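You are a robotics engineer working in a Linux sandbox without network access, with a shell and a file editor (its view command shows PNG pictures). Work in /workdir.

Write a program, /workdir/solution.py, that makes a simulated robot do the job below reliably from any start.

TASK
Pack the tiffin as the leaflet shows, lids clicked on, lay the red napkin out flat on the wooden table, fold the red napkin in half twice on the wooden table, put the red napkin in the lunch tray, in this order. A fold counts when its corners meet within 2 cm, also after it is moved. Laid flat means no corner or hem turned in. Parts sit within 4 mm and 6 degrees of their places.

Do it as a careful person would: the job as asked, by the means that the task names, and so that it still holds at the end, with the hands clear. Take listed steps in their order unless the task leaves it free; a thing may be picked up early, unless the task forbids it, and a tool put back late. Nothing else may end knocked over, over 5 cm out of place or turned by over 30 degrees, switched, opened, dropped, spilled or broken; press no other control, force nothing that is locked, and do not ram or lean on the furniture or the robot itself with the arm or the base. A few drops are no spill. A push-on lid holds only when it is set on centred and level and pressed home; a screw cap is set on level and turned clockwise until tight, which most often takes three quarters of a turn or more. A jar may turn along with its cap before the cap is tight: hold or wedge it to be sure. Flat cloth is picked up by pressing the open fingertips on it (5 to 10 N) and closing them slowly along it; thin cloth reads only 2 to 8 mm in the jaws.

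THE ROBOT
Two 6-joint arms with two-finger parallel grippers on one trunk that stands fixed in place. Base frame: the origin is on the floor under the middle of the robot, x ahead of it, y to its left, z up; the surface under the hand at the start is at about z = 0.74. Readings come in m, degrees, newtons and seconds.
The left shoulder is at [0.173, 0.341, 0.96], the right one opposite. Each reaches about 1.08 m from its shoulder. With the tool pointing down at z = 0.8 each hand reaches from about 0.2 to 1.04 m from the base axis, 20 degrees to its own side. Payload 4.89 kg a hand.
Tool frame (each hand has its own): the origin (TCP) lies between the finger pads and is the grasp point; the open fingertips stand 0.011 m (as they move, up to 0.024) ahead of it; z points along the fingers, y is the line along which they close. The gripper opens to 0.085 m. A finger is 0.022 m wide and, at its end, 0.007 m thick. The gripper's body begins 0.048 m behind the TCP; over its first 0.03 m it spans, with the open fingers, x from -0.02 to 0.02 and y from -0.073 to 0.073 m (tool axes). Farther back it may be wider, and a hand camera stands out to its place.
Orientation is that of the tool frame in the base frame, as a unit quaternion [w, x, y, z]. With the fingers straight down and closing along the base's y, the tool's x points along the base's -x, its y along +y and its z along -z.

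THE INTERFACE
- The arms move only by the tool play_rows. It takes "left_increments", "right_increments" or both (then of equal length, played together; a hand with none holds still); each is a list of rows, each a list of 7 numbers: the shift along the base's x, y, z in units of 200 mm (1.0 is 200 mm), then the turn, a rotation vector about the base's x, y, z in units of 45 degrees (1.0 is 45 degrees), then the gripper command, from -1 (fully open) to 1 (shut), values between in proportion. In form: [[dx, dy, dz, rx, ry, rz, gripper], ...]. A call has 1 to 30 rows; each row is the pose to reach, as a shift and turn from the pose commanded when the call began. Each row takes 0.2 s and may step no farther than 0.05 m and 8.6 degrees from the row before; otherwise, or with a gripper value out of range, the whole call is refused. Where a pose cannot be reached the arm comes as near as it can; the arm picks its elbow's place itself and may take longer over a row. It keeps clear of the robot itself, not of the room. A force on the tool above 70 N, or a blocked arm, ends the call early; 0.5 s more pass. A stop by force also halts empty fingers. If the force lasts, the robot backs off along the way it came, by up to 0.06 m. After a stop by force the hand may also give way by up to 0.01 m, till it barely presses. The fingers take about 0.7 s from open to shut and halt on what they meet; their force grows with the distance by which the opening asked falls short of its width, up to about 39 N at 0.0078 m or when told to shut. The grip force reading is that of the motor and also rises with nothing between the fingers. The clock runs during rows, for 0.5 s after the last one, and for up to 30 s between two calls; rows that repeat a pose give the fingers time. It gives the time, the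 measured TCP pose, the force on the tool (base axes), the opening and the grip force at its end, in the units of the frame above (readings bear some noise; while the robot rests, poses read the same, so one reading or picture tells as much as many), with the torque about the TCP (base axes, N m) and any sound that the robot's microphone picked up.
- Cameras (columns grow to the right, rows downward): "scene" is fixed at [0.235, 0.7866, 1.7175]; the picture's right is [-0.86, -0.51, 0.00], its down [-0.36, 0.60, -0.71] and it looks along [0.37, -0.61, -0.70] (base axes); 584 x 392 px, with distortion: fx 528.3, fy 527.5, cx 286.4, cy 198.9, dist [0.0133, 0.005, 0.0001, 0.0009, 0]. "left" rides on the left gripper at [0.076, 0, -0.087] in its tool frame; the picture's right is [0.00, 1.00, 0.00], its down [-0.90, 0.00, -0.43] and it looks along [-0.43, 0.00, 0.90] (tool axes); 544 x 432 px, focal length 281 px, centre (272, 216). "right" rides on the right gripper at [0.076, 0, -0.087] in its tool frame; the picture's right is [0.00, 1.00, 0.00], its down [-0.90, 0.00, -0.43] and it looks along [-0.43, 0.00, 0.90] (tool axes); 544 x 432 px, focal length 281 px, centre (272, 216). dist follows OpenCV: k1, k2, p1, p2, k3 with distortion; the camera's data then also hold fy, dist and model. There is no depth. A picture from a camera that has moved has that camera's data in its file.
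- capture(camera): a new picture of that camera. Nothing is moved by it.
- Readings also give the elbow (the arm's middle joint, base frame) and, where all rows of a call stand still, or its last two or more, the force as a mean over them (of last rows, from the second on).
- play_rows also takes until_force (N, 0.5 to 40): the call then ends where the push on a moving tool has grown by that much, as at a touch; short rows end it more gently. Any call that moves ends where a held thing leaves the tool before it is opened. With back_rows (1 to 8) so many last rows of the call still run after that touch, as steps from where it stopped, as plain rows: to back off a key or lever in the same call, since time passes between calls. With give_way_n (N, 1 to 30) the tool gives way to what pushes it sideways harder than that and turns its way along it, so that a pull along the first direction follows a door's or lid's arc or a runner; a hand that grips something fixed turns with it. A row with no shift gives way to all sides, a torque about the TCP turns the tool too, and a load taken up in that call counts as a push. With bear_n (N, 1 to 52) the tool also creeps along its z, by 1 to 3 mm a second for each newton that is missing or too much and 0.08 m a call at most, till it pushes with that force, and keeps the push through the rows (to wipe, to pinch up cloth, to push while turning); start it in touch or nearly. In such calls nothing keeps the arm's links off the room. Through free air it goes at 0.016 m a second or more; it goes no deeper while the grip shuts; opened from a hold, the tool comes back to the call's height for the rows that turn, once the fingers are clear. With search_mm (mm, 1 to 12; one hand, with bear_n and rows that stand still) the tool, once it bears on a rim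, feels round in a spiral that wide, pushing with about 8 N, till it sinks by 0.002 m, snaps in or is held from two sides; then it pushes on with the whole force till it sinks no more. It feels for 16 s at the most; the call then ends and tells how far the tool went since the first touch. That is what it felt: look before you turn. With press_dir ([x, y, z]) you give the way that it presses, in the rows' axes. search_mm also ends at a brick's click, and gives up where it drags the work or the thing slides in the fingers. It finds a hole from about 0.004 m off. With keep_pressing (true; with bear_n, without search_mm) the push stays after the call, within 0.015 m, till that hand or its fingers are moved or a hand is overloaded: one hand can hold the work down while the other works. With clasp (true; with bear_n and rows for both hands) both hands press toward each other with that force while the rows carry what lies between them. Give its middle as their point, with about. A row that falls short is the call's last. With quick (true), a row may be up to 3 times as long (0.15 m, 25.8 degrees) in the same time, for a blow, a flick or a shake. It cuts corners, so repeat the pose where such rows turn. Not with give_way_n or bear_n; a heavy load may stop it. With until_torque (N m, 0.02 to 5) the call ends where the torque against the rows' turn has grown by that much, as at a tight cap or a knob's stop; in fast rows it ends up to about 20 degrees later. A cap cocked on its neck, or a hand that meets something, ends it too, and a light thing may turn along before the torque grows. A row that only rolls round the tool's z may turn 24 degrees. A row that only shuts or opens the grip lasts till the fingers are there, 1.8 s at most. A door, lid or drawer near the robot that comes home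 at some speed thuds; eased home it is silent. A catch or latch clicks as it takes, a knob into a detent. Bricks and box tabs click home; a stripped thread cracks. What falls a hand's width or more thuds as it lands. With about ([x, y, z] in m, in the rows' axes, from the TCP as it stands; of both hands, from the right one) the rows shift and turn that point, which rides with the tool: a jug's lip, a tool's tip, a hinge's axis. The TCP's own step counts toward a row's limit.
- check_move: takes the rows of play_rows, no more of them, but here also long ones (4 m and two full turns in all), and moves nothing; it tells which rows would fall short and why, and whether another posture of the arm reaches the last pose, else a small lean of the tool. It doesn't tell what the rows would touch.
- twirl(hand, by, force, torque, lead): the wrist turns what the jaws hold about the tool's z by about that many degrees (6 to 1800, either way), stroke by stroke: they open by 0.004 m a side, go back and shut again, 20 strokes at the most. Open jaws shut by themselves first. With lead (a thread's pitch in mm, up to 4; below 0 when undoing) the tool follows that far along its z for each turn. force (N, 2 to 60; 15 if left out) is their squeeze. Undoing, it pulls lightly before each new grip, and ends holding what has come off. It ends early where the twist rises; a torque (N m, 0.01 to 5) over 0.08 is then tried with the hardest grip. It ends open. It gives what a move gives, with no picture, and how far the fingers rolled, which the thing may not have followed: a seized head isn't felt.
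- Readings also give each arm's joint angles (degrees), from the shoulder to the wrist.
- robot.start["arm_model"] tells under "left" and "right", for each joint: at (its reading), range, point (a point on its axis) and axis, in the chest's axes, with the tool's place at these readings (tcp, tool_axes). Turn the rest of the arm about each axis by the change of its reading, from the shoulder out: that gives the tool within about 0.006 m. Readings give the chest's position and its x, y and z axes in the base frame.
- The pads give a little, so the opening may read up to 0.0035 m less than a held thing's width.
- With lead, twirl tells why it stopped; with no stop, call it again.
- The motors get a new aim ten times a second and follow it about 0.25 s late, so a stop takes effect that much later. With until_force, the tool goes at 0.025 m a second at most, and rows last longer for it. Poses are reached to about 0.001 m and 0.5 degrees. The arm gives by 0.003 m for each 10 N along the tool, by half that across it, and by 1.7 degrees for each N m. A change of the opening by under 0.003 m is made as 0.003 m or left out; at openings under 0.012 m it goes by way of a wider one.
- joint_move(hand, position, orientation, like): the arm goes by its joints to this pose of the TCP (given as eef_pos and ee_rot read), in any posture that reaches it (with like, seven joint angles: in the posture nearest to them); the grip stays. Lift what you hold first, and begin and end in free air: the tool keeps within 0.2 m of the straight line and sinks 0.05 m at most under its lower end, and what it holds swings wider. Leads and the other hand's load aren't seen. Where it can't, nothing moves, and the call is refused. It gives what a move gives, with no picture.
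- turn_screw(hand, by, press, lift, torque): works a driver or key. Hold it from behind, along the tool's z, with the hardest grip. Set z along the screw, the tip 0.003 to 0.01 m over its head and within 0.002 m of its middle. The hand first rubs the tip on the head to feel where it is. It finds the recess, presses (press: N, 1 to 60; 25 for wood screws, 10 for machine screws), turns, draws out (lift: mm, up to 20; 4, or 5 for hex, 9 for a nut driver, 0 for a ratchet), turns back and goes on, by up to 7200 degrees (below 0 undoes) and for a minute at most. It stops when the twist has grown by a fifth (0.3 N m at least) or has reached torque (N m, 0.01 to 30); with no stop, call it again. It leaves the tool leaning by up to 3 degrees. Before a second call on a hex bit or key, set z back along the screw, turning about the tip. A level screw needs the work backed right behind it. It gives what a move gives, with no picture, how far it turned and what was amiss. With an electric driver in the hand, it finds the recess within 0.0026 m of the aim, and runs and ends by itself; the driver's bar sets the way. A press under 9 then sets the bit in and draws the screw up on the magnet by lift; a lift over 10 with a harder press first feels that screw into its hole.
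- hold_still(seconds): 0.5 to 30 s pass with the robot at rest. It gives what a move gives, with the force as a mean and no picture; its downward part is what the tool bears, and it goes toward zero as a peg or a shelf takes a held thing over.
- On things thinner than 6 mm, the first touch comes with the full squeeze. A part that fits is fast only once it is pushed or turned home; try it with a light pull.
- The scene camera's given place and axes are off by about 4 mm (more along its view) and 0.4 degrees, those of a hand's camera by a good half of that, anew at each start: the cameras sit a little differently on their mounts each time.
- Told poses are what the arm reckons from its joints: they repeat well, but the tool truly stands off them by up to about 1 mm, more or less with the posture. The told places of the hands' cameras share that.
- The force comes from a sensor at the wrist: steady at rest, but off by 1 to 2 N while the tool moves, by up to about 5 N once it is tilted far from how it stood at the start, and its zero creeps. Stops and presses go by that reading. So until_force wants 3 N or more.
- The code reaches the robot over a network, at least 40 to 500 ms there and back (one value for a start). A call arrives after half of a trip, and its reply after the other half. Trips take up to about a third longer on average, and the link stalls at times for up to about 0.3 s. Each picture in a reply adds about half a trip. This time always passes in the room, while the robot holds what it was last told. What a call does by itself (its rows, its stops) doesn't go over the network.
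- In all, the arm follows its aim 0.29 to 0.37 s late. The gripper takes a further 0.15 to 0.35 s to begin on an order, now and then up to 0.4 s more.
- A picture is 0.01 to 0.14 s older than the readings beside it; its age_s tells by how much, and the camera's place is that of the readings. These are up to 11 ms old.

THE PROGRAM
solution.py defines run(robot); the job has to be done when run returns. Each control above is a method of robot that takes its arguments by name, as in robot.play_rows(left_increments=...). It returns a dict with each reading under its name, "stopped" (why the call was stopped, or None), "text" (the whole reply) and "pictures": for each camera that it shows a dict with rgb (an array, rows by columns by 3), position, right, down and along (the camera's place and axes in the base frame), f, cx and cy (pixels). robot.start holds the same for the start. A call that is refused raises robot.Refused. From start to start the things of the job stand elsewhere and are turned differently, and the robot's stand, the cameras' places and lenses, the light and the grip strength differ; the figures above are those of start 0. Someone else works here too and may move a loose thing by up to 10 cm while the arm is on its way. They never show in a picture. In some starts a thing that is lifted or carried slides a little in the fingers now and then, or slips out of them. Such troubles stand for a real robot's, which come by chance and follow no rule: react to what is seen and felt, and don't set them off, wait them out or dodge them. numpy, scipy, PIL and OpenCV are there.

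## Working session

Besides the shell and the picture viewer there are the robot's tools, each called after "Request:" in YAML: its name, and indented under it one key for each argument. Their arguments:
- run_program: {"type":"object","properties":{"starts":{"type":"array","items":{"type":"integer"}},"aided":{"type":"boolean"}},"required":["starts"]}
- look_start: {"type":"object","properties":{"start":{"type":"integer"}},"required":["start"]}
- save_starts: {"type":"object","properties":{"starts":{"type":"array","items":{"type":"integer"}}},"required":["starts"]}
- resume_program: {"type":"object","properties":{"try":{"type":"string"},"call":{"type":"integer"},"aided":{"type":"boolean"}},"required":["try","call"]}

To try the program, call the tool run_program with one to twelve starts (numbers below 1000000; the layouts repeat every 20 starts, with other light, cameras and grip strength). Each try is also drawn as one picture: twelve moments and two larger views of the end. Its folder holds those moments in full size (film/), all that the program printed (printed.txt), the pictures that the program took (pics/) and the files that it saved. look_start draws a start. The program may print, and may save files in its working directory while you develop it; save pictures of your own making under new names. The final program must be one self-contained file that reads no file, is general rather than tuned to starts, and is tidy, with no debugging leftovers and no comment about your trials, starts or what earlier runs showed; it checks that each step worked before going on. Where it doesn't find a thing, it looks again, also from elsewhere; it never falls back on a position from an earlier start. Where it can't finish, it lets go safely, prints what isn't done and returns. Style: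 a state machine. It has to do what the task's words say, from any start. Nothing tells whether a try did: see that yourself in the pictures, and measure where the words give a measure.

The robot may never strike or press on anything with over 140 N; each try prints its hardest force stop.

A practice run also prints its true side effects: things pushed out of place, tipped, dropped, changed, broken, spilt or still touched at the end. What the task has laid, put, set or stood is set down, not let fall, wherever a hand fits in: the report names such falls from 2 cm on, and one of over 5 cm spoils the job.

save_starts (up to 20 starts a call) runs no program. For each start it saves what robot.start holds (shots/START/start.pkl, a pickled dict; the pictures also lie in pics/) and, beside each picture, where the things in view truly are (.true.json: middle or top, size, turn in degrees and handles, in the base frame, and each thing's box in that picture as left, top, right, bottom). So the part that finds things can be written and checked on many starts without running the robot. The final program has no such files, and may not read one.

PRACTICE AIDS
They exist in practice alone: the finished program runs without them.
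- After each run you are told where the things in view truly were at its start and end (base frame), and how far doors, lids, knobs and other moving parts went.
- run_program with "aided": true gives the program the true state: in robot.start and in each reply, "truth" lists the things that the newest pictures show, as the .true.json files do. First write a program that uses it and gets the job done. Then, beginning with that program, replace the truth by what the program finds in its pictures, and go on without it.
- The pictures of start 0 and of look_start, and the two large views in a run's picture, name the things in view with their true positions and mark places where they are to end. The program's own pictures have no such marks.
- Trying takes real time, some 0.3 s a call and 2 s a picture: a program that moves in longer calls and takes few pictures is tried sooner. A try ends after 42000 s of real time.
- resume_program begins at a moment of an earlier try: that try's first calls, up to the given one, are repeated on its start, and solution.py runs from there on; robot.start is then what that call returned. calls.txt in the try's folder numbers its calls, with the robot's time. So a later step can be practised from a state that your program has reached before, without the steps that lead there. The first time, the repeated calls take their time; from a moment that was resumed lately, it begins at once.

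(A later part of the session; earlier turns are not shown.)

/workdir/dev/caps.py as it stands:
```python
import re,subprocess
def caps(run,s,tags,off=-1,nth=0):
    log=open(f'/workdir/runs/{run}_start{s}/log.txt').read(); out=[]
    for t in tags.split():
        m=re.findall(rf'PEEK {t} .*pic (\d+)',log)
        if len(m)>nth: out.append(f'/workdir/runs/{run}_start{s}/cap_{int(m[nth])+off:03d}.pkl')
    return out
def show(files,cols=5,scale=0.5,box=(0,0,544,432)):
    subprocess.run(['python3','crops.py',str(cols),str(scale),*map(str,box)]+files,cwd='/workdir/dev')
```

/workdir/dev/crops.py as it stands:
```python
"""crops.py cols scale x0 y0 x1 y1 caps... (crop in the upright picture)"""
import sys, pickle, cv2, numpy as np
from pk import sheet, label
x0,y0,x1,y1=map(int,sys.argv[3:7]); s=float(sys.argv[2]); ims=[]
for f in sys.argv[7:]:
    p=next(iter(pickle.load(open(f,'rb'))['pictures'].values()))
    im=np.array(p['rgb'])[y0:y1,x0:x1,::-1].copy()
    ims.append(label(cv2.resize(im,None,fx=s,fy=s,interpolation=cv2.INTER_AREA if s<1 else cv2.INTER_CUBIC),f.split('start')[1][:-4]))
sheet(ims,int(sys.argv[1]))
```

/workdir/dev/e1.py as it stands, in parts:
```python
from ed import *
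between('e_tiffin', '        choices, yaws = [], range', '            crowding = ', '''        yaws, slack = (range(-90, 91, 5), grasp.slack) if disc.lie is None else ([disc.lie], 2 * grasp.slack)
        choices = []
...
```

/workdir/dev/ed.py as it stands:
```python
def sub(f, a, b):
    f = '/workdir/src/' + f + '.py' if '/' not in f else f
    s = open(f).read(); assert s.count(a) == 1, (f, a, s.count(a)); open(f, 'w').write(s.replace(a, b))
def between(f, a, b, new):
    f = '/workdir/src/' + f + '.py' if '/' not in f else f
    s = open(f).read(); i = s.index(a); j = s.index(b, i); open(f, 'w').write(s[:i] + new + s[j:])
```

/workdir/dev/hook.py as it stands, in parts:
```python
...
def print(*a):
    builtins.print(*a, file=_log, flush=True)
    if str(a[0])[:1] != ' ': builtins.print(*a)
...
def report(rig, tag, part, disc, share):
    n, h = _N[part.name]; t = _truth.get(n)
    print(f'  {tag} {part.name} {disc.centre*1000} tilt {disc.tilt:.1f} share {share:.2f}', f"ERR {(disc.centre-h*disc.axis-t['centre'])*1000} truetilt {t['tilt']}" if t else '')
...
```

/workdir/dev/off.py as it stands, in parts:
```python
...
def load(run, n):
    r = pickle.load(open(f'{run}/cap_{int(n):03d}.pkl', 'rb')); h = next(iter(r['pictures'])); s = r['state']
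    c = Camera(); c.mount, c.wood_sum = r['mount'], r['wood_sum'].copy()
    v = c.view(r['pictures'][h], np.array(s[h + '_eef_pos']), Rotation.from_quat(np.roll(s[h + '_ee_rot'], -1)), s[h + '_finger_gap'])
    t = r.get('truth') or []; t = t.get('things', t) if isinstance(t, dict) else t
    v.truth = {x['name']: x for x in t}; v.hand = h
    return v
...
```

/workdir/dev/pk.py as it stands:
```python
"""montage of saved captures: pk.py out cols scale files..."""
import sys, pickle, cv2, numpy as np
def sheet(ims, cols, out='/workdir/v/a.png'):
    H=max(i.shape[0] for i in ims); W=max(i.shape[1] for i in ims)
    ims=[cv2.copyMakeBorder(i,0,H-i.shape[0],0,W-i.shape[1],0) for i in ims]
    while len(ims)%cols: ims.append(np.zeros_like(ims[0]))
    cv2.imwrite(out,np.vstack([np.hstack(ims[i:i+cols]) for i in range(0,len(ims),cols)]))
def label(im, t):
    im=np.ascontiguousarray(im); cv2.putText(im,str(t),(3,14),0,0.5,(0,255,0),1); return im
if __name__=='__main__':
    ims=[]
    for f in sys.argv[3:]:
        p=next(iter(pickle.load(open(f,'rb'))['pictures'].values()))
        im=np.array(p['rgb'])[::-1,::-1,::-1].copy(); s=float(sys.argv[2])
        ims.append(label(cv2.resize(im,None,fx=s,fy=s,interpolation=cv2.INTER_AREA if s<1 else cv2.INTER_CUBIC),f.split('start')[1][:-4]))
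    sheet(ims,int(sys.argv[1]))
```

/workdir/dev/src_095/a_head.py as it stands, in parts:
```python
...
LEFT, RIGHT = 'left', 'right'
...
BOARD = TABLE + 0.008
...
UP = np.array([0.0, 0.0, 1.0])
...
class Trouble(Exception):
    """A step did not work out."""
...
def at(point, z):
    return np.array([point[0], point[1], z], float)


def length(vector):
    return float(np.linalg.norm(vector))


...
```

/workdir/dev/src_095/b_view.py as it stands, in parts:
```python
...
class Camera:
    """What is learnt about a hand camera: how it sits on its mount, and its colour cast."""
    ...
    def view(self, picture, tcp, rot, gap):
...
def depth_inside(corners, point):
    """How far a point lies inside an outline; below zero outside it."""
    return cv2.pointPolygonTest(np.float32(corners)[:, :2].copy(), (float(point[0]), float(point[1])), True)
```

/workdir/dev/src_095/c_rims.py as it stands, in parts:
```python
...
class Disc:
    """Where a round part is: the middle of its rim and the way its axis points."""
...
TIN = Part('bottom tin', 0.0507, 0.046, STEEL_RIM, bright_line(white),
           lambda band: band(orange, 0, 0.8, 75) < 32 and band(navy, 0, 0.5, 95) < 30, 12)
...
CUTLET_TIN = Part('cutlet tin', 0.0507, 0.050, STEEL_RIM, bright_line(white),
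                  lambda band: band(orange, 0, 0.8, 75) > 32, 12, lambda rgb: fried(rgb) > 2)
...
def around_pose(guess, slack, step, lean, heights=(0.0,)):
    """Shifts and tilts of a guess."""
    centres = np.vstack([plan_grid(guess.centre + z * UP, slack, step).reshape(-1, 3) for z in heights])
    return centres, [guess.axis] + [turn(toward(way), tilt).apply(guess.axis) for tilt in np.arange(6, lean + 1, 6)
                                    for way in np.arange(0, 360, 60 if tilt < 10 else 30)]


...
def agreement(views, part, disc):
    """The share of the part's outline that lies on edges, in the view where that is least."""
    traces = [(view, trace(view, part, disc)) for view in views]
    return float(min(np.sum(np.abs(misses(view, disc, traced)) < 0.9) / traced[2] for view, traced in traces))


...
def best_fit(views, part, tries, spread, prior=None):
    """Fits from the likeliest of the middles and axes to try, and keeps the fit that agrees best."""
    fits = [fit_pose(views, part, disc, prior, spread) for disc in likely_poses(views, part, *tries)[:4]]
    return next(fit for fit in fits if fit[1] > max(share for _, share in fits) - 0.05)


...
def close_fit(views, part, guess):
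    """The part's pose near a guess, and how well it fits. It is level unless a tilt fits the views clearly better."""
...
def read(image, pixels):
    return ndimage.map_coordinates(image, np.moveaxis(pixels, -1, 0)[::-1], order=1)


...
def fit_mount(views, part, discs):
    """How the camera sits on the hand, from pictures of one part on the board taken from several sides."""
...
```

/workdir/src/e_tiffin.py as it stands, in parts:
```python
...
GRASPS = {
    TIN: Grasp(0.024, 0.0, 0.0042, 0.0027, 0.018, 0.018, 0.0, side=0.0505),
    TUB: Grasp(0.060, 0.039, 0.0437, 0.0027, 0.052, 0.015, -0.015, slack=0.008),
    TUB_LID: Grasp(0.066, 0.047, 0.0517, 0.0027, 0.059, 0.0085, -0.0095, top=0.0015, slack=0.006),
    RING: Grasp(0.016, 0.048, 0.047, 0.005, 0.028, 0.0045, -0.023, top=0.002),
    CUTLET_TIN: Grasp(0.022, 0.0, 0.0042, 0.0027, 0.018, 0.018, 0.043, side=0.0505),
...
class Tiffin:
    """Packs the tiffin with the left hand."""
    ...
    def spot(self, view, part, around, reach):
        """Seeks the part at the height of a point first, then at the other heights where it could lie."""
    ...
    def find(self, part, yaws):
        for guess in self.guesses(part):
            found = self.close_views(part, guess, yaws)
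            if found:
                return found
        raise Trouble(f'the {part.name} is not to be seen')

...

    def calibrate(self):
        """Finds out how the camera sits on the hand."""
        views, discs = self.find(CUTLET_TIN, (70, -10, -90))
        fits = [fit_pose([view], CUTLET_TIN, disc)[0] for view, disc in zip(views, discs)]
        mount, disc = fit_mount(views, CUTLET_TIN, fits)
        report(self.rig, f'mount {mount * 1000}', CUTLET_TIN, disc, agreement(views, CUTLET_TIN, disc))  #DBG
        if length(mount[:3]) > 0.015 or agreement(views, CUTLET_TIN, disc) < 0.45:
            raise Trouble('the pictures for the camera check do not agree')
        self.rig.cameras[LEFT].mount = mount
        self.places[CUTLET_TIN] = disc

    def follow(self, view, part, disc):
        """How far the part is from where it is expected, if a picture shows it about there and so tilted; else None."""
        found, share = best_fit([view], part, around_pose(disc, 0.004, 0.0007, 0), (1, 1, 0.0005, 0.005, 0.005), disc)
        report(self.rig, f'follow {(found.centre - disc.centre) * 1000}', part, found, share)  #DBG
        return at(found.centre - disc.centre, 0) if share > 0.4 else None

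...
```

```bash
cd /workdir && cat src/a_head.py src/b_view.py src/c_rims.py
```

```text
"""Packs the tiffin, lays the napkin out flat, folds it twice and puts it in the tray.

Lengths are in metres and in the base frame, angles in degrees, forces in newtons.
"""
import collections
import contextlib
import enum
import itertools
from dataclasses import dataclass, replace
from typing import Callable

import cv2
import numpy as np
from scipy import ndimage
from scipy.optimize import least_squares
from scipy.spatial.transform import Rotation

LEFT, RIGHT = 'left', 'right'
TABLE = 0.740
BOARD = TABLE + 0.008
OPEN = 0.085
WRIST = 0.24    # from the TCP back to the wrist
UP = np.array([0.0, 0.0, 1.0])
ARM_BASES = {LEFT: np.array([0.06, 0.42]), RIGHT: np.array([0.06, -0.42])}


class Trouble(Exception):
    """A step did not work out."""


# ---------------------------------------------------------------- geometry

def at(point, z):
    return np.array([point[0], point[1], z], float)


def length(vector):
    return float(np.linalg.norm(vector))


def unit(vector):
    return np.asarray(vector, float) / max(length(vector), 1e-9)


def heading(vector):
    return float(np.degrees(np.arctan2(vector[1], vector[0])))


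def slant(vector):
    """The angle between a unit vector and the vertical."""
    return float(np.degrees(np.arccos(min(vector[2], 1.0))))


def toward(angle):
    return np.array([np.cos(np.radians(angle)), np.sin(np.radians(angle)), 0.0])


def turn(axis, angle):
    return Rotation.from_rotvec(unit(axis) * angle, degrees=True)


def swing(start, end, most=180.0):
    """The shortest turn that takes one unit vector to another, or so many degrees of it."""
    return turn(np.cross(start, end), min(most, np.degrees(np.arccos(np.clip(start @ end, -1, 1)))))


def down(yaw=0.0):
    """Fingers straight down; at yaw 0 they close along y and the camera is on the robot's side."""
    return turn(UP, yaw) * turn([0, 1, 0], 180)


def tip_length(gap):
    """How far the fingertips stand ahead of the TCP at this opening."""
    return float(np.interp(gap, [0, 0.02, 0.04, 0.06, 0.073, OPEN], [0.024, 0.024, 0.0228, 0.0193, 0.0158, 0.011]))


def stretch(hand, point):
    """How far a point lies beyond the easy reach of a hand that points straight down."""
    return max(0.0, length(point[:2] - ARM_BASES[hand]) - 0.84)


# ---------------------------------------------------------------- pictures

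class View:
    """A hand camera's picture. What the fingers hide, or lies outside it, reads as NaN."""

    def __init__(self, picture, tcp, rot, gap, mount, gains):
        self.picture, self.tcp, self.rot = picture, tcp, rot
        self.remount(mount)
        self.raw = np.array(picture['rgb'], np.float32)
        self.balanced = cv2.GaussianBlur(np.float32(np.minimum(self.raw * gains, 255 * gains.min())), (0, 0), 0.7)
        hidden = self._fingers(gap)
        self.raw[hidden] = self.balanced[hidden] = np.nan

    def remount(self, mount):
        """Corrects the told camera pose by a shift and a turn in the camera's own axes."""
        axes = np.column_stack([self.picture[key] for key in ('right', 'down', 'along')])
        self.origin = np.asarray(self.picture['position']) + axes @ mount[:3]
        self.axes = axes @ Rotation.from_rotvec(mount[3:]).as_matrix()

    def _fingers(self, gap):
        inner, tip = gap / 2 - 0.002, tip_length(gap) + 0.002
        sections = [(tip, 0.013, inner, inner + 0.011), (tip - 0.036, 0.013, inner, inner + 0.019),
                    (tip - 0.056, 0.020, inner * 0.7, inner + 0.032), (-0.07, 0.020, 0.0, 0.075)]
        mask = np.zeros(self.raw.shape[:2], np.uint8)
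        for side in (-1, 1):
            for pair in zip(sections, sections[1:]):
                box = [[x, side * y, z] for z, half, *span in pair for x in (-half, half) for y in span]
                outline = self.pixels(self.tcp + self.rot.apply(box))
                cv2.fillConvexPoly(mask, cv2.convexHull(outline.astype(np.int32)), 1)
        return mask > 0

    def pixels(self, points):
        local = (points - self.origin) @ self.axes
        depth = np.maximum(local[..., 2:], 1e-3)
        return local[..., :2] / depth * self.picture['f'] + [self.picture['cx'], self.picture['cy']]

    def on_plane(self, pixels, point, normal):
        """Where the pixels' rays meet a plane."""
        flat = (pixels - [self.picture['cx'], self.picture['cy']]) / self.picture['f']
        rays = np.column_stack([flat, np.ones(len(flat))]) @ self.axes.T
        return self.origin + rays * ((point - self.origin) @ normal / (rays @ normal))[:, None]

    def colours(self, points, raw=False):
        pixels = self.pixels(points).astype(np.float32).reshape(-1, points.shape[-2], 2)
        rgb = cv2.remap(self.raw if raw else self.balanced, pixels, None, cv2.INTER_LINEAR, borderValue=(np.nan,) * 3)
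        return rgb.reshape(points.shape)


class Camera:
    """What is learnt about a hand camera: how it sits on its mount, and its colour cast."""
    WOOD = np.array([1.0, 0.82, 0.62])

    def __init__(self):
        self.mount = np.zeros(6)
        self.wood_sum = self.WOOD.copy()

    def view(self, picture, tcp, rot, gap):
        colours = np.asarray(picture['rgb'], float)[::3, ::3].reshape(-1, 3)
        r, g, b = colours.T
        wood = colours[(r > 120) & (r < 245) & (g > 0.68 * r) & (g < r) & (b > 0.35 * r) & (b < 0.85 * g)]
        if len(wood):
            self.wood_sum += len(wood) * np.median(wood / wood[:, :1], 0)
        gains = self.WOOD / self.wood_sum
        return View(picture, tcp, rot, gap, self.mount, gains / gains[1])


def plan_grid(centre, half, step):
    """A level square of points; its rows run along x and its columns along y."""
    ticks = np.arange(-half, half + step / 2, step)
    return centre + np.stack(np.meshgrid(ticks, ticks, 0.0, indexing='ij'), -1)[:, :, 0]


def grey(rgb):
    return rgb.mean(-1)


def white(rgb):
    return rgb.min(-1)


def blue(rgb):
    return rgb[..., 2]


def yellow(rgb):
    return np.minimum(rgb[..., 0], rgb[..., 1]) - rgb[..., 2]


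def lemon(rgb):
    """Above zero for yellows, below for wood and browns."""
    return 2.5 * rgb[..., 1] - 1.5 * rgb[..., 0] - rgb[..., 2]


def deep_yellow(rgb):
    return (lemon(rgb) > 0) & (yellow(rgb) > 0.4 * rgb[..., 0])


def orange(rgb):
    return rgb[..., 0] - rgb[..., 1]


def cyan(rgb):
    return np.minimum(rgb[..., 1], rgb[..., 2]) - rgb[..., 0]


def navy(rgb):
    return rgb[..., 2] - np.maximum(rgb[..., 0], rgb[..., 1]) - np.abs(rgb[..., 0] - rgb[..., 1])


def fried(rgb):
    """Above zero for the cutlets' brown, below for wood and for reds."""
    return np.minimum(orange(rgb) - 0.22 * rgb[..., 0], 0.68 * rgb[..., 1] - rgb[..., 2])


def largest_patch(mask):
    labels, count = ndimage.label(mask)
    return labels == np.bincount(labels[mask]).argmax() if count else mask


def patch_corners(grid, mask):
    """The corners of the rectangle round the largest patch of a plan mask; None if there is none."""
    mask = ndimage.binary_opening(mask, np.ones((2, 2)))
    if not mask.any():
        return None
    largest = mask & largest_patch(ndimage.binary_dilation(mask))
    return cv2.boxPoints(cv2.minAreaRect(grid[largest][:, :2].astype(np.float32))).astype(float)


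def depth_inside(corners, point):
    """How far a point lies inside an outline; below zero outside it."""
    return cv2.pointPolygonTest(np.float32(corners)[:, :2].copy(), (float(point[0]), float(point[1])), True)


# ---------------------------------------------------------------- finding the tiffin's parts

@dataclass
class Disc:
    """Where a round part is: the middle of its rim and the way its axis points."""
    centre: np.ndarray
    axis: np.ndarray
    fallen: int = 0     # 1 if it lies askew or on its side, 2 if upside down; the pose then tells where to grip it
    lie: float = None   # the heading along which it has tipped

    @property
    def tilt(self):
        return slant(self.axis)

    def spokes(self, count):
        angles = np.linspace(0, 2 * np.pi, count, endpoint=False)
        return swing(UP, self.axis).apply(np.column_stack([np.cos(angles), np.sin(angles), 0 * angles]))

    def numbers(self):
        return np.r_[self.centre, self.axis[:2] / self.axis[2]]

    @staticmethod
    def of(numbers):
        return Disc(np.array(numbers[:3]), unit([numbers[3], numbers[4], 1.0]))


def bright_line(channel):
    return lambda inside, on, outside: channel(on) - (channel(inside) + channel(outside)) / 2


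def bright_face(channel):
    return lambda inside, on, outside: channel(inside) - channel(outside)


def any_border(inside, on, outside):
    return np.abs(inside - outside).max(-1)


@dataclass(frozen=True)
class Circle:
    """A round edge of a part."""
    radius: float
    edge: Callable      # how much the colours inside, on and outside it look like this edge
    width: float = 0.0  # how far to each side those colours are taken, at the least


@dataclass(frozen=True)
class Part:
    name: str
    radius: float       # of its rim
    height: float       # of that rim over the part's foot
    circles: tuple      # the edges that are traced
    cue: Callable       # what the rim looks like from afar
    suits: Callable     # whether the colours at fractions of the radius are this part's
    lean: float         # the greatest tilt that is looked for at first
    tint: Callable = None   # whether a colour is one that only this part has


STEEL_RIM = (Circle(0.0518, any_border), Circle(0.0494, any_border))
TIN = Part('bottom tin', 0.0507, 0.046, STEEL_RIM, bright_line(white),
           lambda band: band(orange, 0, 0.8, 75) < 32 and band(navy, 0, 0.5, 95) < 30, 12)
TUB = Part('mayo tub', 0.0205, 0.028, (Circle(0.02045, bright_line(yellow), 0.0022),), bright_line(yellow),
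           lambda band: band(lemon, 0.95, 1.05) > 15 and band(lemon, 0, 0.6) > -15, 30)
OVERTURNED_TUB = replace(TUB, circles=(Circle(0.021, any_border),))
TUB_LID = Part('tub lid', 0.0255, 0.012, (Circle(0.0256, bright_face(white)),), bright_face(white),
               lambda band: band(white, 0, 0.85, 5) > max(100, 0.6 * band(grey, 0, 0.85, 80))
               and band(lemon, 0, 0.9, 70) < 15, 30)
RING = Part('cooling ring', 0.047, 0.019, (Circle(0.0469, bright_face(cyan), 0.0015),), bright_face(cyan),
            lambda band: band(cyan, 0.7, 0.95, 75) > 40, 18, lambda rgb: cyan(rgb) > 0.25 * blue(rgb))
SUNK_RING = Part('cooling ring', 0.046, 0.019, (Circle(0.0453, bright_face(blue)),), bright_face(blue),
                 lambda band: band(cyan, 0.7, 0.95, 75) > 20, 6)
CUTLET_TIN = Part('cutlet tin', 0.0507, 0.050, STEEL_RIM, bright_line(white),
                  lambda band: band(orange, 0, 0.8, 75) > 32, 12, lambda rgb: fried(rgb) > 2)
LID = Part('tiffin lid', 0.052, 0.0085, (Circle(0.052, any_border),), any_border,
           lambda band: band(navy, 0, 0.5, 90) > 30, 12, lambda rgb: navy(rgb) > 25)
EDGE_CONTRAST = 6.0


def pixel_size(view, point):
    return length(view.origin - point) / view.picture['f']


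def colours_suit(view, part, disc):
    def band(channel, inner, outer, percentile=50):
        radii = part.radius * np.sqrt(np.linspace(inner ** 2, outer ** 2, 6))
        values = channel(view.colours(disc.centre + radii[:, None, None] * disc.spokes(24)))
        return np.nanpercentile(values, percentile) if np.isfinite(values).any() else np.nan
    return bool(part.suits(band))


def looks_hollow(views, part, disc):
    """Whether the part shows the inner edge of a wall, as it does with its open side up."""
    points = disc.centre + part.radius * np.linspace(0.7, 0.95, 8)[:, None, None] * disc.spokes(24)
    colours = np.hstack([view.colours(points) for view in views])
    return np.nanmedian(np.abs(colours[2:] - colours[:-2]).max((0, 2))) > 20


def lying_tub(view, around, reach):
    """Where to grip a tub that shows as a yellow oblong near a point, with the oblong's proportion; else None."""
    grid = plan_grid(at(around, BOARD + TUB.radius), reach, 0.001)
    corners = patch_corners(grid, deep_yellow(view.colours(grid)))
    if corners is None:
        return None
    along, across = sorted([corners[1] - corners[0], corners[2] - corners[1]], key=length)
    if length(along) < 0.02 or not 0.036 < length(across) < 0.062:
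        return None
    centre = view.origin + (at(corners.mean(0), grid[0, 0, 2]) - view.origin) * 0.043 / length(across)
    print('  oblong', round(length(along) * 1000, 1), round(length(across) * 1000, 1), centre * 1000, heading(along), _truth.get('mini mayo tub'))  #DBG
    grip = Disc(at(centre, max(centre[2] + 0.006, TABLE + TUB.height)), UP, 1, (heading(along) + 90) % 180 - 90)
    return grip, length(along) / length(across)


def likely_places(view, part, around, reach, most=4):
    """Spots within reach of a point that have rim-like edges all round them, the best first."""
    step = 0.002
    grid = plan_grid(around, reach + part.radius + 0.01, step)
    slack = cv2.getStructuringElement(cv2.MORPH_ELLIPSE, (3, 3))
    plan, width = view.colours(grid), max(0.0022, 1.8 * pixel_size(view, around))

    def shifted(image, offset):
        matrix = np.float32([[1, 0, -offset[1] / step], [0, 1, -offset[0] / step]])
        return cv2.warpAffine(image, matrix, grid.shape[:2], borderMode=cv2.BORDER_REPLICATE)

    votes = 0
    for spoke in Disc(around, UP).spokes(32):
        strength = part.cue(shifted(plan, -width * spoke), plan, shifted(plan, width * spoke))
        vote = np.nan_to_num(np.clip(strength / (3 * EDGE_CONTRAST), 0, 1), nan=0.25).astype(np.float32)
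        votes = votes + shifted(cv2.dilate(vote, slack), part.radius * spoke) / 32
    votes = cv2.GaussianBlur(votes, (0, 0), 0.7) * (np.linalg.norm(grid - around, axis=-1) <= reach)
    peaks = (votes == ndimage.maximum_filter(votes, 11)) & (votes > 0.3)
    places = (Disc(place, UP) for place in grid[peaks][np.argsort(-votes[peaks])])
    return [place for place in places if colours_suit(view, part, place)][:most]


def outline(view, circle, disc, count):
    """Points on an edge, and steps of one pixel across it."""
    spokes = disc.spokes(count)
    points = disc.centre + circle.radius * spokes
    pixels_per_mm = np.linalg.norm(view.pixels(points + 0.001 * spokes) - view.pixels(points), axis=-1)
    return points, 0.001 * spokes / pixels_per_mm[:, None]


def edge_strength(view, circle, points, across):
    across = across * np.maximum(1.3, circle.width / np.linalg.norm(across, axis=-1, keepdims=True))
    return circle.edge(view.colours(points - across), view.colours(points), view.colours(points + across))


def around_pose(guess, slack, step, lean, heights=(0.0,)):
    """Shifts and tilts of a guess."""
    centres = np.vstack([plan_grid(guess.centre + z * UP, slack, step).reshape(-1, 3) for z in heights])
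    return centres, [guess.axis] + [turn(toward(way), tilt).apply(guess.axis) for tilt in np.arange(6, lean + 1, 6)
                                    for way in np.arange(0, 360, 60 if tilt < 10 else 30)]


def likely_poses(views, part, centres, axes):
    """For each axis the middle that puts the part's outline best on edges; the best of these first."""
    scored, middle = [], centres.mean(0)
    for axis in axes:
        strengths = []
        for view, circle in itertools.product(views, part.circles):
            points, across = outline(view, circle, Disc(middle, axis), 32)
            strengths.append(edge_strength(view, circle, (centres - middle)[:, None] + points, across))
        votes = np.tanh(np.nan_to_num(np.hstack(strengths), nan=EDGE_CONTRAST) / (3 * EDGE_CONTRAST))
        scores = votes.mean(-1) - 0.05 * length(axis - axes[0])
        scored.append((scores.max(), Disc(centres[scores.argmax()], axis)))
    return [disc for _, disc in sorted(scored, key=lambda entry: -entry[0])]


def trace(view, part, disc):
    """The edges next to the part's outline: their pixels and radii, and at how many points they were sought."""
    offsets = np.linspace(-3, 3, 41)
    pixels, radii, sought = [], [], 0
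    for circle in part.circles:
        points, across = outline(view, circle, disc, 60)
        probes = points[:, None] + offsets[:, None] * across[:, None]
        strength = edge_strength(view, circle, probes, across[:, None])
        seen = np.isfinite(strength).all(-1)
        strength = ndimage.gaussian_filter1d(np.nan_to_num(strength), 3, mode='nearest')
        peaks = (strength == ndimage.maximum_filter1d(strength, 9)) & (strength > EDGE_CONTRAST) & (np.abs(offsets) < 2.6)
        good = seen & peaks.any(-1)
        pixels.append(view.pixels(probes[good, np.where(peaks, np.abs(offsets), np.inf)[good].argmin(-1)]))
        radii += [circle.radius] * good.sum()
        sought += max(seen.sum(), 0.55 * len(seen))
    return np.vstack(pixels), np.array(radii), sought


def misses(view, disc, traced):
    """By how many pixels the traced edges miss the outline of a part in this pose."""
    pixels, radii, _ = traced
    spokes = view.on_plane(pixels, disc.centre, disc.axis) - disc.centre
    lengths = np.linalg.norm(spokes, axis=-1)
    on_outline = view.pixels(disc.centre + spokes * (radii / lengths)[:, None])
    return np.sign(lengths - radii) * np.linalg.norm(pixels - on_outline, axis=-1)


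def agreement(views, part, disc):
    """The share of the part's outline that lies on edges, in the view where that is least."""
    traces = [(view, trace(view, part, disc)) for view in views]
    return float(min(np.sum(np.abs(misses(view, disc, traced)) < 0.9) / traced[2] for view, traced in traces))


def softened(errors):
    """Errors in pixels, weighed so that stray edges count for little."""
    return errors / np.sqrt(0.2 + 0.3 * errors ** 2)


def fit_pose(views, part, disc, prior=None, spread=(1, 1, 0.01, 1, 1)):
    """Fits the part's outline in all views. Gives its pose and how well the views agree with it."""
    expected = (prior or disc).numbers()
    for _ in range(3):
        traces = [(view, trace(view, part, disc)) for view in views]

        def errors(numbers):
            found = [softened(misses(view, Disc.of(numbers), traced)) for view, traced in traces]
            return np.concatenate(found + [(numbers - expected) / spread])

        disc = Disc.of(least_squares(errors, disc.numbers(), x_scale=[1, 1, 1, 30, 30], max_nfev=10).x)
    return disc, agreement(views, part, disc)


def best_fit(views, part, tries, spread, prior=None):
    """Fits from the likeliest of the middles and axes to try, and keeps the fit that agrees best."""
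    fits = [fit_pose(views, part, disc, prior, spread) for disc in likely_poses(views, part, *tries)[:4]]
    return next(fit for fit in fits if fit[1] > max(share for _, share in fits) - 0.05)


def spot(view, part, around, reach):
    """The part's pose as one picture shows it within reach of a point, and how well it fits; or None and zero."""
    best, best_share = None, 0.0
    for place in likely_places(view, part, around, reach):
        tries = around_pose(place, 0.005, max(0.001, pixel_size(view, around) * 0.8), part.lean)
        disc, share = best_fit([view], part, tries, (1, 1, 0.003, 0.1, 0.1))
        if share > max(best_share, 0.55) and disc.tilt < part.lean + 10 and colours_suit(view, part, disc):
            best, best_share = disc, share
    return best, best_share


def close_fit(views, part, guess):
    """The part's pose near a guess, and how well it fits. It is level unless a tilt fits the views clearly better."""
    centres, axes = around_pose(guess, 0.003, 0.001, 12, np.arange(-0.008, 0.009, 0.002))
    tilted = best_fit(views, part, (centres, axes), (1, 1, 0.01, 1, 1))
    level = best_fit(views, part, (centres, [UP]), (1, 1, 0.01, 0.005, 0.005))
    gain = np.mean([agreement([view], part, tilted[0]) - agreement([view], part, level[0]) for view in views])
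    return tilted if gain > 0.09 else level


def read(image, pixels):
    return ndimage.map_coordinates(image, np.moveaxis(pixels, -1, 0)[::-1], order=1)


def edge_field(view):
    """For each pixel, the way in which an edge runs there, as a complex number of twice its angle."""
    slope_down, slope_right = np.nan_to_num(np.gradient(view.balanced, axis=(0, 1)))
    squares = ((slope_down - 1j * slope_right) ** 2).sum(-1)
    return squares / (np.abs(squares) + EDGE_CONTRAST ** 2)


def edge_support(view, field, part, middles, axes):
    """For each of many poses, how well the edges run along what can be seen of the part's rim and foot."""
    level, angles = np.cross(axes, UP), np.linspace(0, 2 * np.pi, 20, endpoint=False)[:, None, None]
    spokes = (np.cos(angles) * level + np.sin(angles) * np.cross(axes, level)) / np.linalg.norm(level, axis=-1)[:, None]
    to_camera, support = view.origin - middles.mean(0), 0
    for face in (axes, -axes):
        pixels = view.pixels(middles + part.height / 2 * face + part.radius * spokes)
        runs = (np.roll(pixels, 1, 0) - np.roll(pixels, -1, 0)) @ [1, 1j]
        in_sight = np.maximum(spokes @ to_camera, face @ to_camera) > 0
        support += (in_sight * read(field, pixels) * np.exp(-2j * np.angle(runs))).real.mean(0)
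    return support


def tinted_spot(views, part, around):
    """Where near a point pictures taken all round show the part's own colour, and the way it faces; else None."""
    tints = [ndimage.gaussian_filter(np.float32(part.tint(view.balanced)), 8) for view in views]
    points = np.array([plan_grid(at(around, BOARD + z), 0.25, 0.008) for z in np.arange(0.01, 0.12, 0.008)])
    votes = np.array([read(tint, view.pixels(points)) for view, tint in zip(views, tints)])
    tinted = largest_patch(votes.sum(0) > max(0.25, 0.7 * votes.sum(0).max()))
    if not tinted.any():
        return None
    point = points[tinted].mean(0)
    return Disc(point, unit(votes[:, tinted].mean(1) @ [unit(view.origin - point) for view in views]))


def any_pose(views, part, guess):
    """The pose of a part at any tilt near a rough guess, and how well it fits the views."""
    random = np.random.default_rng(0)
    middles, axes = random.normal(guess.centre, 0.015, (40000, 3)), random.normal(size=(40000, 3))
    for blur, kept in ((6, 500), (4, 200), (3, 100), (2, 50), (1.5, 20), (1, 1)):
        axes /= np.linalg.norm(axes, axis=-1, keepdims=True)
        support = sum(edge_support(view, ndimage.gaussian_filter(edge_field(view), blur), part, middles, axes) for view in views)
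        lowest = middles[:, 2] - part.radius * np.hypot(*axes[:, :2].T) - part.height / 2 * np.abs(axes[:, 2])
        support[lowest < TABLE - 0.004] = 0
        best = np.argsort(-support)[:kept].repeat(4000 // kept)
        middle, axis = middles[best[0]], axes[best[0]] * np.copysign(1, axes[best[0]] @ guess.axis)
        middles, axes = random.normal(middles[best], 0.0007 * blur), random.normal(axes[best], 0.02 * blur)
    return Disc(middle + part.height / 2 * axis, axis), support.max() / len(views)


def fit_mount(views, part, discs):
    """How the camera sits on the hand, from pictures of one part on the board taken from several sides."""
    spread = np.array([0.003] * 3 + [0.003] * 3)
    numbers = np.r_[np.zeros(6), np.mean([disc.numbers() for disc in discs], 0)]
    for _ in range(3):
        traces = [(view, trace(view, part, disc)) for view, disc in zip(views, discs)]

        def errors(trial):
            for view in views:
                view.remount(trial[:6])
            found = [softened(misses(view, Disc.of(trial[6:]), traced)) / 2 for view, traced in traces]
            return np.concatenate(found + [trial[:6] / spread, [(trial[8] - BOARD - part.height) / 0.0005]])

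        if not numbers[:6].any():
            # Where the views disagree about the part's middle gives a first guess at the camera's shift.
            rows = np.vstack([np.hstack([-view.axes, np.eye(3)[:, :2]]) for view in views])
            seen = np.concatenate([disc.centre - (BOARD + part.height) * UP for disc in discs])
            numbers[[0, 1, 2, 6, 7]], numbers[8] = np.linalg.lstsq(rows, seen, rcond=None)[0], BOARD + part.height
        numbers = least_squares(errors, numbers, x_scale=[1] * 9 + [30, 30]).x
        errors(numbers)
        discs = [Disc.of(numbers[6:])] * len(views)
    return numbers[:6], discs[0]
```

```bash
cd /workdir && grep -h "  mount " runs/0[6-9]*/log.txt | sed -E 's/.*tilt ([0-9.]+) share ([0-9.]+).*/\1 \2/' | sort -n | tail -8; cat dev/ed.py; cat src/d_rig.py
```

```text
0.8 0.72
1.2 0.66
2.9 0.59
3.1 0.62
3.2 0.55
3.6 0.60
5.4 0.75
9.4 0.71
def sub(f, a, b):
    f = '/workdir/src/' + f + '.py' if '/' not in f else f
    s = open(f).read(); assert s.count(a) == 1, (f, a, s.count(a)); open(f, 'w').write(s.replace(a, b))
def between(f, a, b, new):
    f = '/workdir/src/' + f + '.py' if '/' not in f else f
    s = open(f).read(); i = s.index(a); j = s.index(b, i); open(f, 'w').write(s[:i] + new + s[j:])
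# ---------------------------------------------------------------- moving the arms

@dataclass
class Pose:
    pos: np.ndarray
    rot: Rotation
    gap: float

    def shifted(self, shift):
        return Pose(self.pos + shift, self.rot, self.gap)

    def at_height(self, z):
        return Pose(at(self.pos, z), self.rot, self.gap)

    def upright(self):
        return Pose(self.pos, swing(self.rot.apply(-UP), UP) * self.rot, self.gap)

    def opened(self, gap):
        return Pose(self.pos, self.rot, gap)


class Rig:
    """Moves the hands to absolute poses, and keeps the latest readings and sounds."""

    def __init__(self, robot):
        self.robot, self.readings = robot, robot.start
        self.cameras = {LEFT: Camera(), RIGHT: Camera()}
        self.aims = {hand: Pose(self.pos(hand), self.rot(hand), min(self.gap(hand), OPEN)) for hand in self.cameras}
        self.sounds = ''

    def pos(self, hand):
        return np.array(self.readings[hand + '_eef_pos'], float)

    def rot(self, hand):
        return Rotation.from_quat(np.roll(self.readings[hand + '_ee_rot'], -1))

    def gap(self, hand):
        return float(self.readings[hand + '_finger_gap'])

    def force(self, hand):
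        return np.array(self.readings[hand + '_contact_force'], float)

    def here(self, hand):
        return Pose(self.pos(hand), self.rot(hand), self.aims[hand].gap)

    def look(self, hand):
        reply = self.robot.capture(camera=hand)
        keep(self, hand, reply)  #DBG
        return self.cameras[hand].view(reply['pictures'][hand], self.pos(hand), self.rot(hand), self.gap(hand))

    def _row(self, hand, goal, share):
        aim = self.aims[hand]
        shift, twist = (goal.pos - aim.pos) / 0.2, (goal.rot * aim.rot.inv()).as_rotvec(degrees=True) / 45
        grip = 1 - 2 * (aim.gap + share * (goal.gap - aim.gap)) / OPEN
        return [float(value) for value in (*shift * share, *twist * share, np.clip(grip, -1, 1))]

    def first_in_reach(self, choices, goals_for):
        """The first choice whose goals the arms can reach from where they are."""
        for choice in choices:
            rows = {hand + '_increments': [self._row(hand, goal, share) for share in (0.5, 1)]
                    for hand, goal in goals_for(choice).items()}
            if 'fall short' not in self.robot.check_move(**rows)['text']:
                print(' PEEK choice', choice)  #DBG
                return choice
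        raise Trouble('the place is out of reach')

    def play(self, goals, step=0.045, rows=1, hold=0, **options):
        """Moves the hands together on straight lines. Gives the reason if the robot stopped early."""
        while True:
            count = rows
            for hand, goal in goals.items():
                angle = np.degrees((goal.rot * self.aims[hand].rot.inv()).magnitude())
                count = max(count, int(np.ceil(max(length(goal.pos - self.aims[hand].pos) / step, angle / 8.4))))
            now = min(count, 30 - hold)
            shares = [row / count for row in range(1, now + 1)] + [now / count] * hold
            self.readings = self.robot.play_rows(**options, **{
                hand + '_increments': [self._row(hand, goal, share) for share in shares] for hand, goal in goals.items()})
            self.sounds += str(self.readings.get('heard', ''))
            for hand, goal in goals.items():
                on_goal = length(self.pos(hand) - goal.pos) < 0.0015 and (self.rot(hand) * goal.rot.inv()).magnitude() < 0.015
                as_told = on_goal and not self.readings['stopped'] and 'bear_n' not in options
                self.aims[hand] = goal if as_told else self.here(hand).opened(goal.gap)
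            played(self, goals, options)  #DBG
            if self.readings['stopped'] or now == count:
                return self.readings['stopped']

    def move(self, goals, step=0.045, within=0.004):
        """Moves through free air and makes sure that the hands arrive."""
        for _ in range(3):
            stopped = self.play(goals, step)
            if stopped and 'left the tool' not in stopped:
                raise Trouble('a hand met something on its way')
            if not stopped and all(length(self.pos(hand) - goal.pos) < within for hand, goal in goals.items()):
                return
        raise Trouble('a hand cannot get to where it should')

    def travel(self, goals, clear, step=0.045, within=0.004):
        """Goes up to a clear height, across, and down again."""
        low = {hand: self.aims[hand].at_height(clear) for hand in goals if self.pos(hand)[2] < clear - 0.01}
        if low:
            self.move(low, min(step, 0.03), within=max(within, 0.03))
        if any(goal.pos[2] < clear - 0.01 for goal in goals.values()):
            self.move({hand: goal.at_height(max(goal.pos[2], clear)) for hand, goal in goals.items()}, step, 0.05)
        self.move(goals, step, within)

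    def feel(self, goals, force=4.0, step=0.004):
        """Moves slowly until the goal or a touch. Says whether it touched."""
        return bool(self.play(goals, step, until_force=force))

    def grip(self, hands, gap, rows=1, **options):
        self.play({hand: self.aims[hand].opened(gap) for hand in hands}, rows=rows, hold=1, **options)

    def press(self, hands, force, rows=5, **options):
        self.play({hand: self.aims[hand] for hand in hands}, rows=rows, bear_n=force, press_dir=[0, 0, -1], **options)
```

```bash
cd /workdir && grep "  mount " runs/0[6-9]*/log.txt | grep -E "tilt ([1-9])" | cut -c1-220; grep -h "  mount " runs/0[6-9]*/log.txt | wc -l;  grep -h "  mount " runs/0[6-9]*/log.txt | sed -E 's/.*tilt ([0-9.]+) share ([0-9.]+).*/\2/' | sort -n | uniq -c
```

```text
runs/063_start37/log.txt:  mount [-1.5  1.8 -1.3 -0.3  1.3  0.7] cutlet tin [813.8 268.9 797.9] tilt 3.1 share 0.62 ERR [-1.5  0.  -0. ] truetilt 0
runs/068_start50/log.txt:  mount [ 0.5  0.3  2.5 -0.2  1.3  0.6] cutlet tin [813.3 273.6 798.1] tilt 3.2 share 0.55 ERR [-1.  -0.2  0.1] truetilt 0
runs/069_start50/log.txt:  mount [ 0.5  0.2  2.5 -0.1  1.4  0.6] cutlet tin [813.3 273.6 798.1] tilt 2.9 share 0.59 ERR [-0.9 -0.2  0.1] truetilt 0
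runs/097_start22/log.txt:  mount [ 0.3  0.6  0.6 -1.   0.8  0.4] cutlet tin [764.1 169.9 798. ] tilt 3.6 share 0.60 ERR [ 0.4 -0.6  0.1] truetilt 0
runs/097_start26/log.txt:  mount [-0.9  2.4 -0.5 -0.7  1.6  0.7] cutlet tin [807.8 149.7 798. ] tilt 9.4 share 0.71 ERR [-0.1 -0.2  1.3] truetilt 9
runs/098_start21/log.txt:  mount [-1.8  3.5 -3.8  0.1 -0.2  0. ] cutlet tin [685.5  20.9 797.9] tilt 5.4 share 0.75 ERR [-0.4 -0.7  4. ] truetilt 6
runs/098_start30/log.txt:  mount [ 1.9 -1.  -1.3 -0.1  0.7  0.2] cutlet tin [813.3 274.4 798. ] tilt 1.2 share 0.66 ERR [-0.1  0.7 -0. ] truetilt 0
221
      1 0.55
      1 0.57
      1 0.59
      2 0.60
      2 0.62
      5 0.64
      6 0.65
      5 0.66
      8 0.67
     15 0.68
      9 0.69
     10 0.70
     11 0.71
     24 0.72
      9 0.73
     12 0.74
     18 0.75
      9 0.76
     11 0.77
     21 0.78
      6 0.79
      9 0.80
      6 0.81
     12 0.82
      4 0.83
      2 0.84
      1 0.85
      1 0.86
```

```bash
cd /workdir && cat dev/sol.py dev/caps.py dev/pk.py | head -70; nproc
```

```text
"""Packs the tiffin, lays the napkin out flat, folds it twice and puts it in the tray.

Lengths are in metres and in the base frame, angles in degrees, forces in newtons.
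"""
import collections
import enum
import itertools
from dataclasses import dataclass
from typing import Callable

import cv2
import numpy as np
from scipy import ndimage
from scipy.optimize import least_squares
from scipy.spatial.transform import Rotation

LEFT, RIGHT = 'left', 'right'
TABLE = 0.740
BOARD = TABLE + 0.008
OPEN = 0.085
UP = np.array([0.0, 0.0, 1.0])
ARM_BASES = {LEFT: np.array([0.06, 0.42]), RIGHT: np.array([0.06, -0.42])}


class Trouble(Exception):
    """A step did not work out."""


# ---------------------------------------------------------------- geometry

def at(point, z):
    return np.array([point[0], point[1], z], float)


def length(vector):
    return float(np.linalg.norm(vector))


def unit(vector):
    return np.asarray(vector, float) / max(length(vector), 1e-9)


def heading(vector):
    return float(np.degrees(np.arctan2(vector[1], vector[0])))


def toward(angle):
    return np.array([np.cos(np.radians(angle)), np.sin(np.radians(angle)), 0.0])


def turn(axis, angle):
    return Rotation.from_rotvec(unit(axis) * angle, degrees=True)


def swing(start, end):
    """The shortest turn that takes one unit vector to another."""
    return turn(np.cross(start, end), np.degrees(np.arccos(np.clip(start @ end, -1, 1))))


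def down(yaw=0.0):
    """Fingers straight down; at yaw 0 they close along y and the camera is on the robot's side."""
    return turn(UP, yaw) * turn([0, 1, 0], 180)


def tip_length(gap):
    """How far the fingertips stand ahead of the TCP at this opening."""
    return float(np.interp(gap, [0, 0.02, 0.04, 0.06, 0.073, OPEN], [0.024, 0.024, 0.0228, 0.0193, 0.0158, 0.011]))


def stretch(hand, point):
2
```

```bash
cd /workdir && cat dev/caps.py | head -30; cat dev/pk.py | head; sed -n 1,14p runs/097_start22/log.txt | cut -c1-150; ls runs/097_start22 | head -8; ls runs/063_start37 | head -5; df -h /workdir | tail -1
```

```text
import re,subprocess
def caps(run,s,tags,off=-1,nth=0):
    log=open(f'/workdir/runs/{run}_start{s}/log.txt').read(); out=[]
    for t in tags.split():
        m=re.findall(rf'PEEK {t} .*pic (\d+)',log)
        if len(m)>nth: out.append(f'/workdir/runs/{run}_start{s}/cap_{int(m[nth])+off:03d}.pkl')
    return out
def show(files,cols=5,scale=0.5,box=(0,0,544,432)):
    subprocess.run(['python3','crops.py',str(cols),str(scale),*map(str,box)]+files,cwd='/workdir/dev')
"""montage of saved captures: pk.py out cols scale files..."""
import sys, pickle, cv2, numpy as np
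def sheet(ims, cols, out='/workdir/v/a.png'):
    H=max(i.shape[0] for i in ims); W=max(i.shape[1] for i in ims)
    ims=[cv2.copyMakeBorder(i,0,H-i.shape[0],0,W-i.shape[1],0) for i in ims]
    while len(ims)%cols: ims.append(np.zeros_like(ims[0]))
    cv2.imwrite(out,np.vstack([np.hstack(ims[i:i+cols]) for i in range(0,len(ims),cols)]))
def label(im, t):
    im=np.ascontiguousarray(im); cv2.putText(im,str(t),(3,14),0,0.5,(0,255,0),1); return im
if __name__=='__main__':
      t=1.5 r p=[0.4995, -0.3498, 1.0499] e=[-0.5  0.2 -0.1] F=[-0.1, -0.3, 0.3] g=0.0853/0.0    
      t=3.0 l p=[0.52, 0.2697, 1.0995] e=[ 0.  -0.3 -0.5] F=[0.4, 0.0, -0.1] g=0.0853/0.0    
  pic 1 left
      t=10.4 l p=[0.6341, 0.2593, 1.0799] e=[ 0.2 -0.3 -0.1] F=[-0.4, 0.1, 0.0] g=0.0853/0.1    
  pic 2 left
      t=13.3 l p=[0.7721, 0.1984, 0.8769] e=[-0.2 -0.9 -0.3] F=[-0.1, -0.1, 0.0] g=0.0853/0.1    
  pic 3 left
      t=16.7 l p=[0.7918, 0.1654, 0.8771] e=[ 0.2 -0.5 -0.1] F=[0.4, 0.5, 0.1] g=0.0853/0.0    
  pic 4 left
      t=20.1 l p=[0.7621, 0.1405, 0.8768] e=[ 0.1 -0.6 -0.4] F=[0.1, 0.4, 0.3] g=0.0853/0.0    
  pic 5 left
  mount [ 0.6 -0.5  2.3 -0.7  0.4  0.1] cutlet tin [764.  169.7 798.1] tilt 0.3 share 0.68 ERR [-0.   0.8  0.1] truetilt 0
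      t=22.7 l p=[0.6336, 0.1424, 0.8749] e=[-0.  -0.2 -0.6] F=[0.5, 0.5, 0.3] g=0.0853/0.0    
  pic 6 left
calls.txt
cap_001.pkl
cap_002.pkl
cap_003.pkl
cap_004.pkl
cap_005.pkl
cap_006.pkl
cap_007.pkl
calls.txt
cap_001.pkl
cap_002.pkl
cap_003.pkl
cap_004.pkl
/dev/vda        252G   27G   55G  33% /
```

```bash
cd /workdir/dev && cat > t12.py <<'EOF'
import glob, re, pickle, sys, numpy as np
src = ''.join(l for f in sorted(glob.glob(sys.argv[1] + '/*.py')) for l in open(f) if '#DBG' not in l)
exec(src)
np.set_printoptions(precision=1, suppress=True, linewidth=200)
class R: pass
errs = []
for log in sorted(sum([glob.glob(f'/workdir/runs/{p}/log.txt') for p in sys.argv[2:]], [])):
    d = log[:-8]; text = open(log).read()
    for m in re.finditer(r'  pic (\d+) left\n  mount .* cutlet tin \[([^\]]*)\] tilt ([0-9.]+) share ([0-9.]+) ERR \[([^\]]*)\] truetilt 0', text):
        n = int(m[1]); true = (np.array(m[2].split(), float) - np.array(m[5].split(), float)) / 1000
        views = []
        cam = Camera()
        for k in (n - 2, n - 1, n):
            c = pickle.load(open(f'{d}/cap_{k:03d}.pkl', 'rb')); s = c['state']; cam.wood_sum = c['wood_sum'].copy()
            views.append(cam.view(c['pictures']['left'], np.array(s['left_eef_pos']), Rotation.from_quat(np.roll(s['left_ee_rot'], -1)), s['left_finger_gap']))
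        rig = R(); rig.cameras = {LEFT: cam}; t = Tiffin(rig)
        t.board = np.array([[0, -1], [2, -1], [2, 1], [0, 1.]])
        t.places = {p: Disc(true, UP) for p in GRASPS}
        t.find = lambda part, yaws: (views, [spot(v, part, true, 0.03)[0] for v in views])
        try: t.calibrate()
        except Trouble as e: print(d, e); continue
        disc = t.places[CUTLET_TIN]; e = (disc.centre - true) * 1000; sh = agreement(views, CUTLET_TIN, disc); errs.append([length(e[:2]), sh, length(np.array(m[5].split(), float)[:2]), float(m[4])])
        if float(m[3]) > 1 or length(e[:2]) > 1.3 or sh < 0.62: print(d[14:], cam.mount * 1000, e, round(disc.tilt, 1), round(sh, 2), '| was', m[3], m[4], m[5])
np.set_printoptions(precision=3); print(len(errs), np.mean(errs, 0))
EOF
python3 - <<'EOF'
from ed import *
between('e_tiffin', '    def calibrate(self):', '    def follow(self', '''    def calibrate(self):
        """Finds out how the camera sits on the hand, from a tin that stands flat on the board."""
        part = max((CUTLET_TIN, TIN), key=lambda tin: min(depth_inside(self.board, self.places[tin].centre), 0.02))
        views, discs = self.find(part, (70, -10, -90))
        fits = [best_fit([view], part, around_pose(Disc(at(disc.centre, BOARD + part.height), UP), 0.003, 0.001, 0, (-0.003, 0, 0.003)),
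                         (1, 1, 0.01, 0.005, 0.005))[0] for view, disc in zip(views, discs)]
        mount, disc = fit_mount(views, part, fits)
        report(self.rig, f'mount {mount * 1000}', part, disc, agreement(views, part, disc))  #DBG
        self.places[part] = disc
        if length(mount[:3]) > 0.015 or agreement(views, part, disc) < 0.45 or depth_inside(self.board, disc.centre) < 0.005:
            raise Trouble('the pictures for the camera check do not agree')
        self.rig.cameras[LEFT].mount = mount

''')
EOF
time python3 t12.py ../src 063_start37 068_start50 069_start50 '097_*' '098_*' '094_*'
```

```text
063_start37 [-1.4  1.4 -0.6 -0.3 -0.4 -0.1] [-1.6 -0.   0.1] 0.4 0.72 | was 3.1 0.62 -1.5  0.  -0. 
068_start50 [ 0.6 -0.5  3.4 -1.2  0.4  0.1] [-1.1 -0.1  0.1] 0.4 0.71 | was 3.2 0.55 -1.  -0.2  0.1
069_start50 [ 0.6 -0.5  3.4 -1.1  0.3  0.1] [-1.  -0.1  0.1] 0.4 0.7 | was 2.9 0.59 -0.9 -0.2  0.1Traceback (most recent call last):
  File "/workdir/dev/t12.py", line 20, in <module>
    try: t.calibrate()
         ~~~~~~~~~~~^^
  File "<string>", line 843, in calibrate
AttributeError: 'NoneType' object has no attribute 'centre'

real	0m10.851s
user	0m10.607s
sys	0m0.195s
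```

```bash
cd /workdir/dev && python3 - <<'EOF'
from ed import *
between('e_tiffin', '        fits = [best_fit([view], part, around_pose(Disc(at', '        mount, disc = fit_mount', '''        fits = [close_fit([view], part, disc)[0] for view, disc in zip(views, discs)]
''')
sub('/workdir/dev/t12.py', 'except Trouble as e', 'except (Trouble, AttributeError) as e')
EOF
time python3 t12.py ../src 063_start37 068_start50 069_start50 '097_*' '098_*' '094_*' '08*'
```

```text
063_start37 [-1.4  1.4 -0.6 -0.3 -0.4 -0.1] [-1.6 -0.   0.1] 0.4 0.72 | was 3.1 0.62 -1.5  0.  -0. 
068_start50 [ 0.6 -0.5  3.4 -1.2  0.4  0.2] [-1.1 -0.1  0.1] 0.4 0.72 | was 3.2 0.55 -1.  -0.2  0.1
069_start50 [ 0.6 -0.5  3.4 -1.   0.3  0.1] [-1.  -0.1  0.1] 0.4 0.7 | was 2.9 0.59 -0.9 -0.2  0.1
/workdir/runs/080_start14 'NoneType' object has no attribute 'centre'
/workdir/runs/080_start34 'NoneType' object has no attribute 'centre'
082_start18 [-0.3  0.8  6.5 -0.9 -0.3 -0.2] [-0.8 -1.2  0.1] 0.4 0.66 | was 0.4 0.67 -0.8 -1.2  0.1
/workdir/runs/083_start7 'NoneType' object has no attribute 'centre'
086_start18 [-0.4  1.   6.5 -0.1 -0.3 -0.1] [-0.9 -1.2  0.1] 0.4 0.75 | was 0.4 0.74 -0.9 -1.2  0.1
/workdir/runs/094_start5 'NoneType' object has no attribute 'centre'
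/workdir/runs/094_start7 'NoneType' object has no attribute 'centre'
/workdir/runs/097_start21 'NoneType' object has no attribute 'centre'
097_start21 [-1.8  1.7 -0.5 -0.9 -0.6 -0.2] [-0.7 -1.4 -0. ] 0.1 0.73 | was 0.1 0.73 -0.7 -1.4 -0. 
097_start22 [ 0.4 -0.3  2.2 -0.3  0.4  0.2] [ 0.4 -0.8  0.2] 0.5 0.68 | was 3.6 0.60  0.4 -0.6  0.1
/workdir/runs/097_start34 'NoneType' object has no attribute 'centre'
/workdir/runs/097_start34 'NoneType' object has no attribute 'centre'
/workdir/runs/098_start25 'NoneType' object has no attribute 'centre'
098_start30 [ 1.9 -1.  -1.3 -0.1  0.7  0.2] [-0.1  0.8 -0. ] 1.2 0.66 | was 1.2 0.66 -0.1  0.7 -0. 
78 [0.594 0.74  0.584 0.734]
real	2m37.438s
user	2m36.084s
sys	0m0.504s
```

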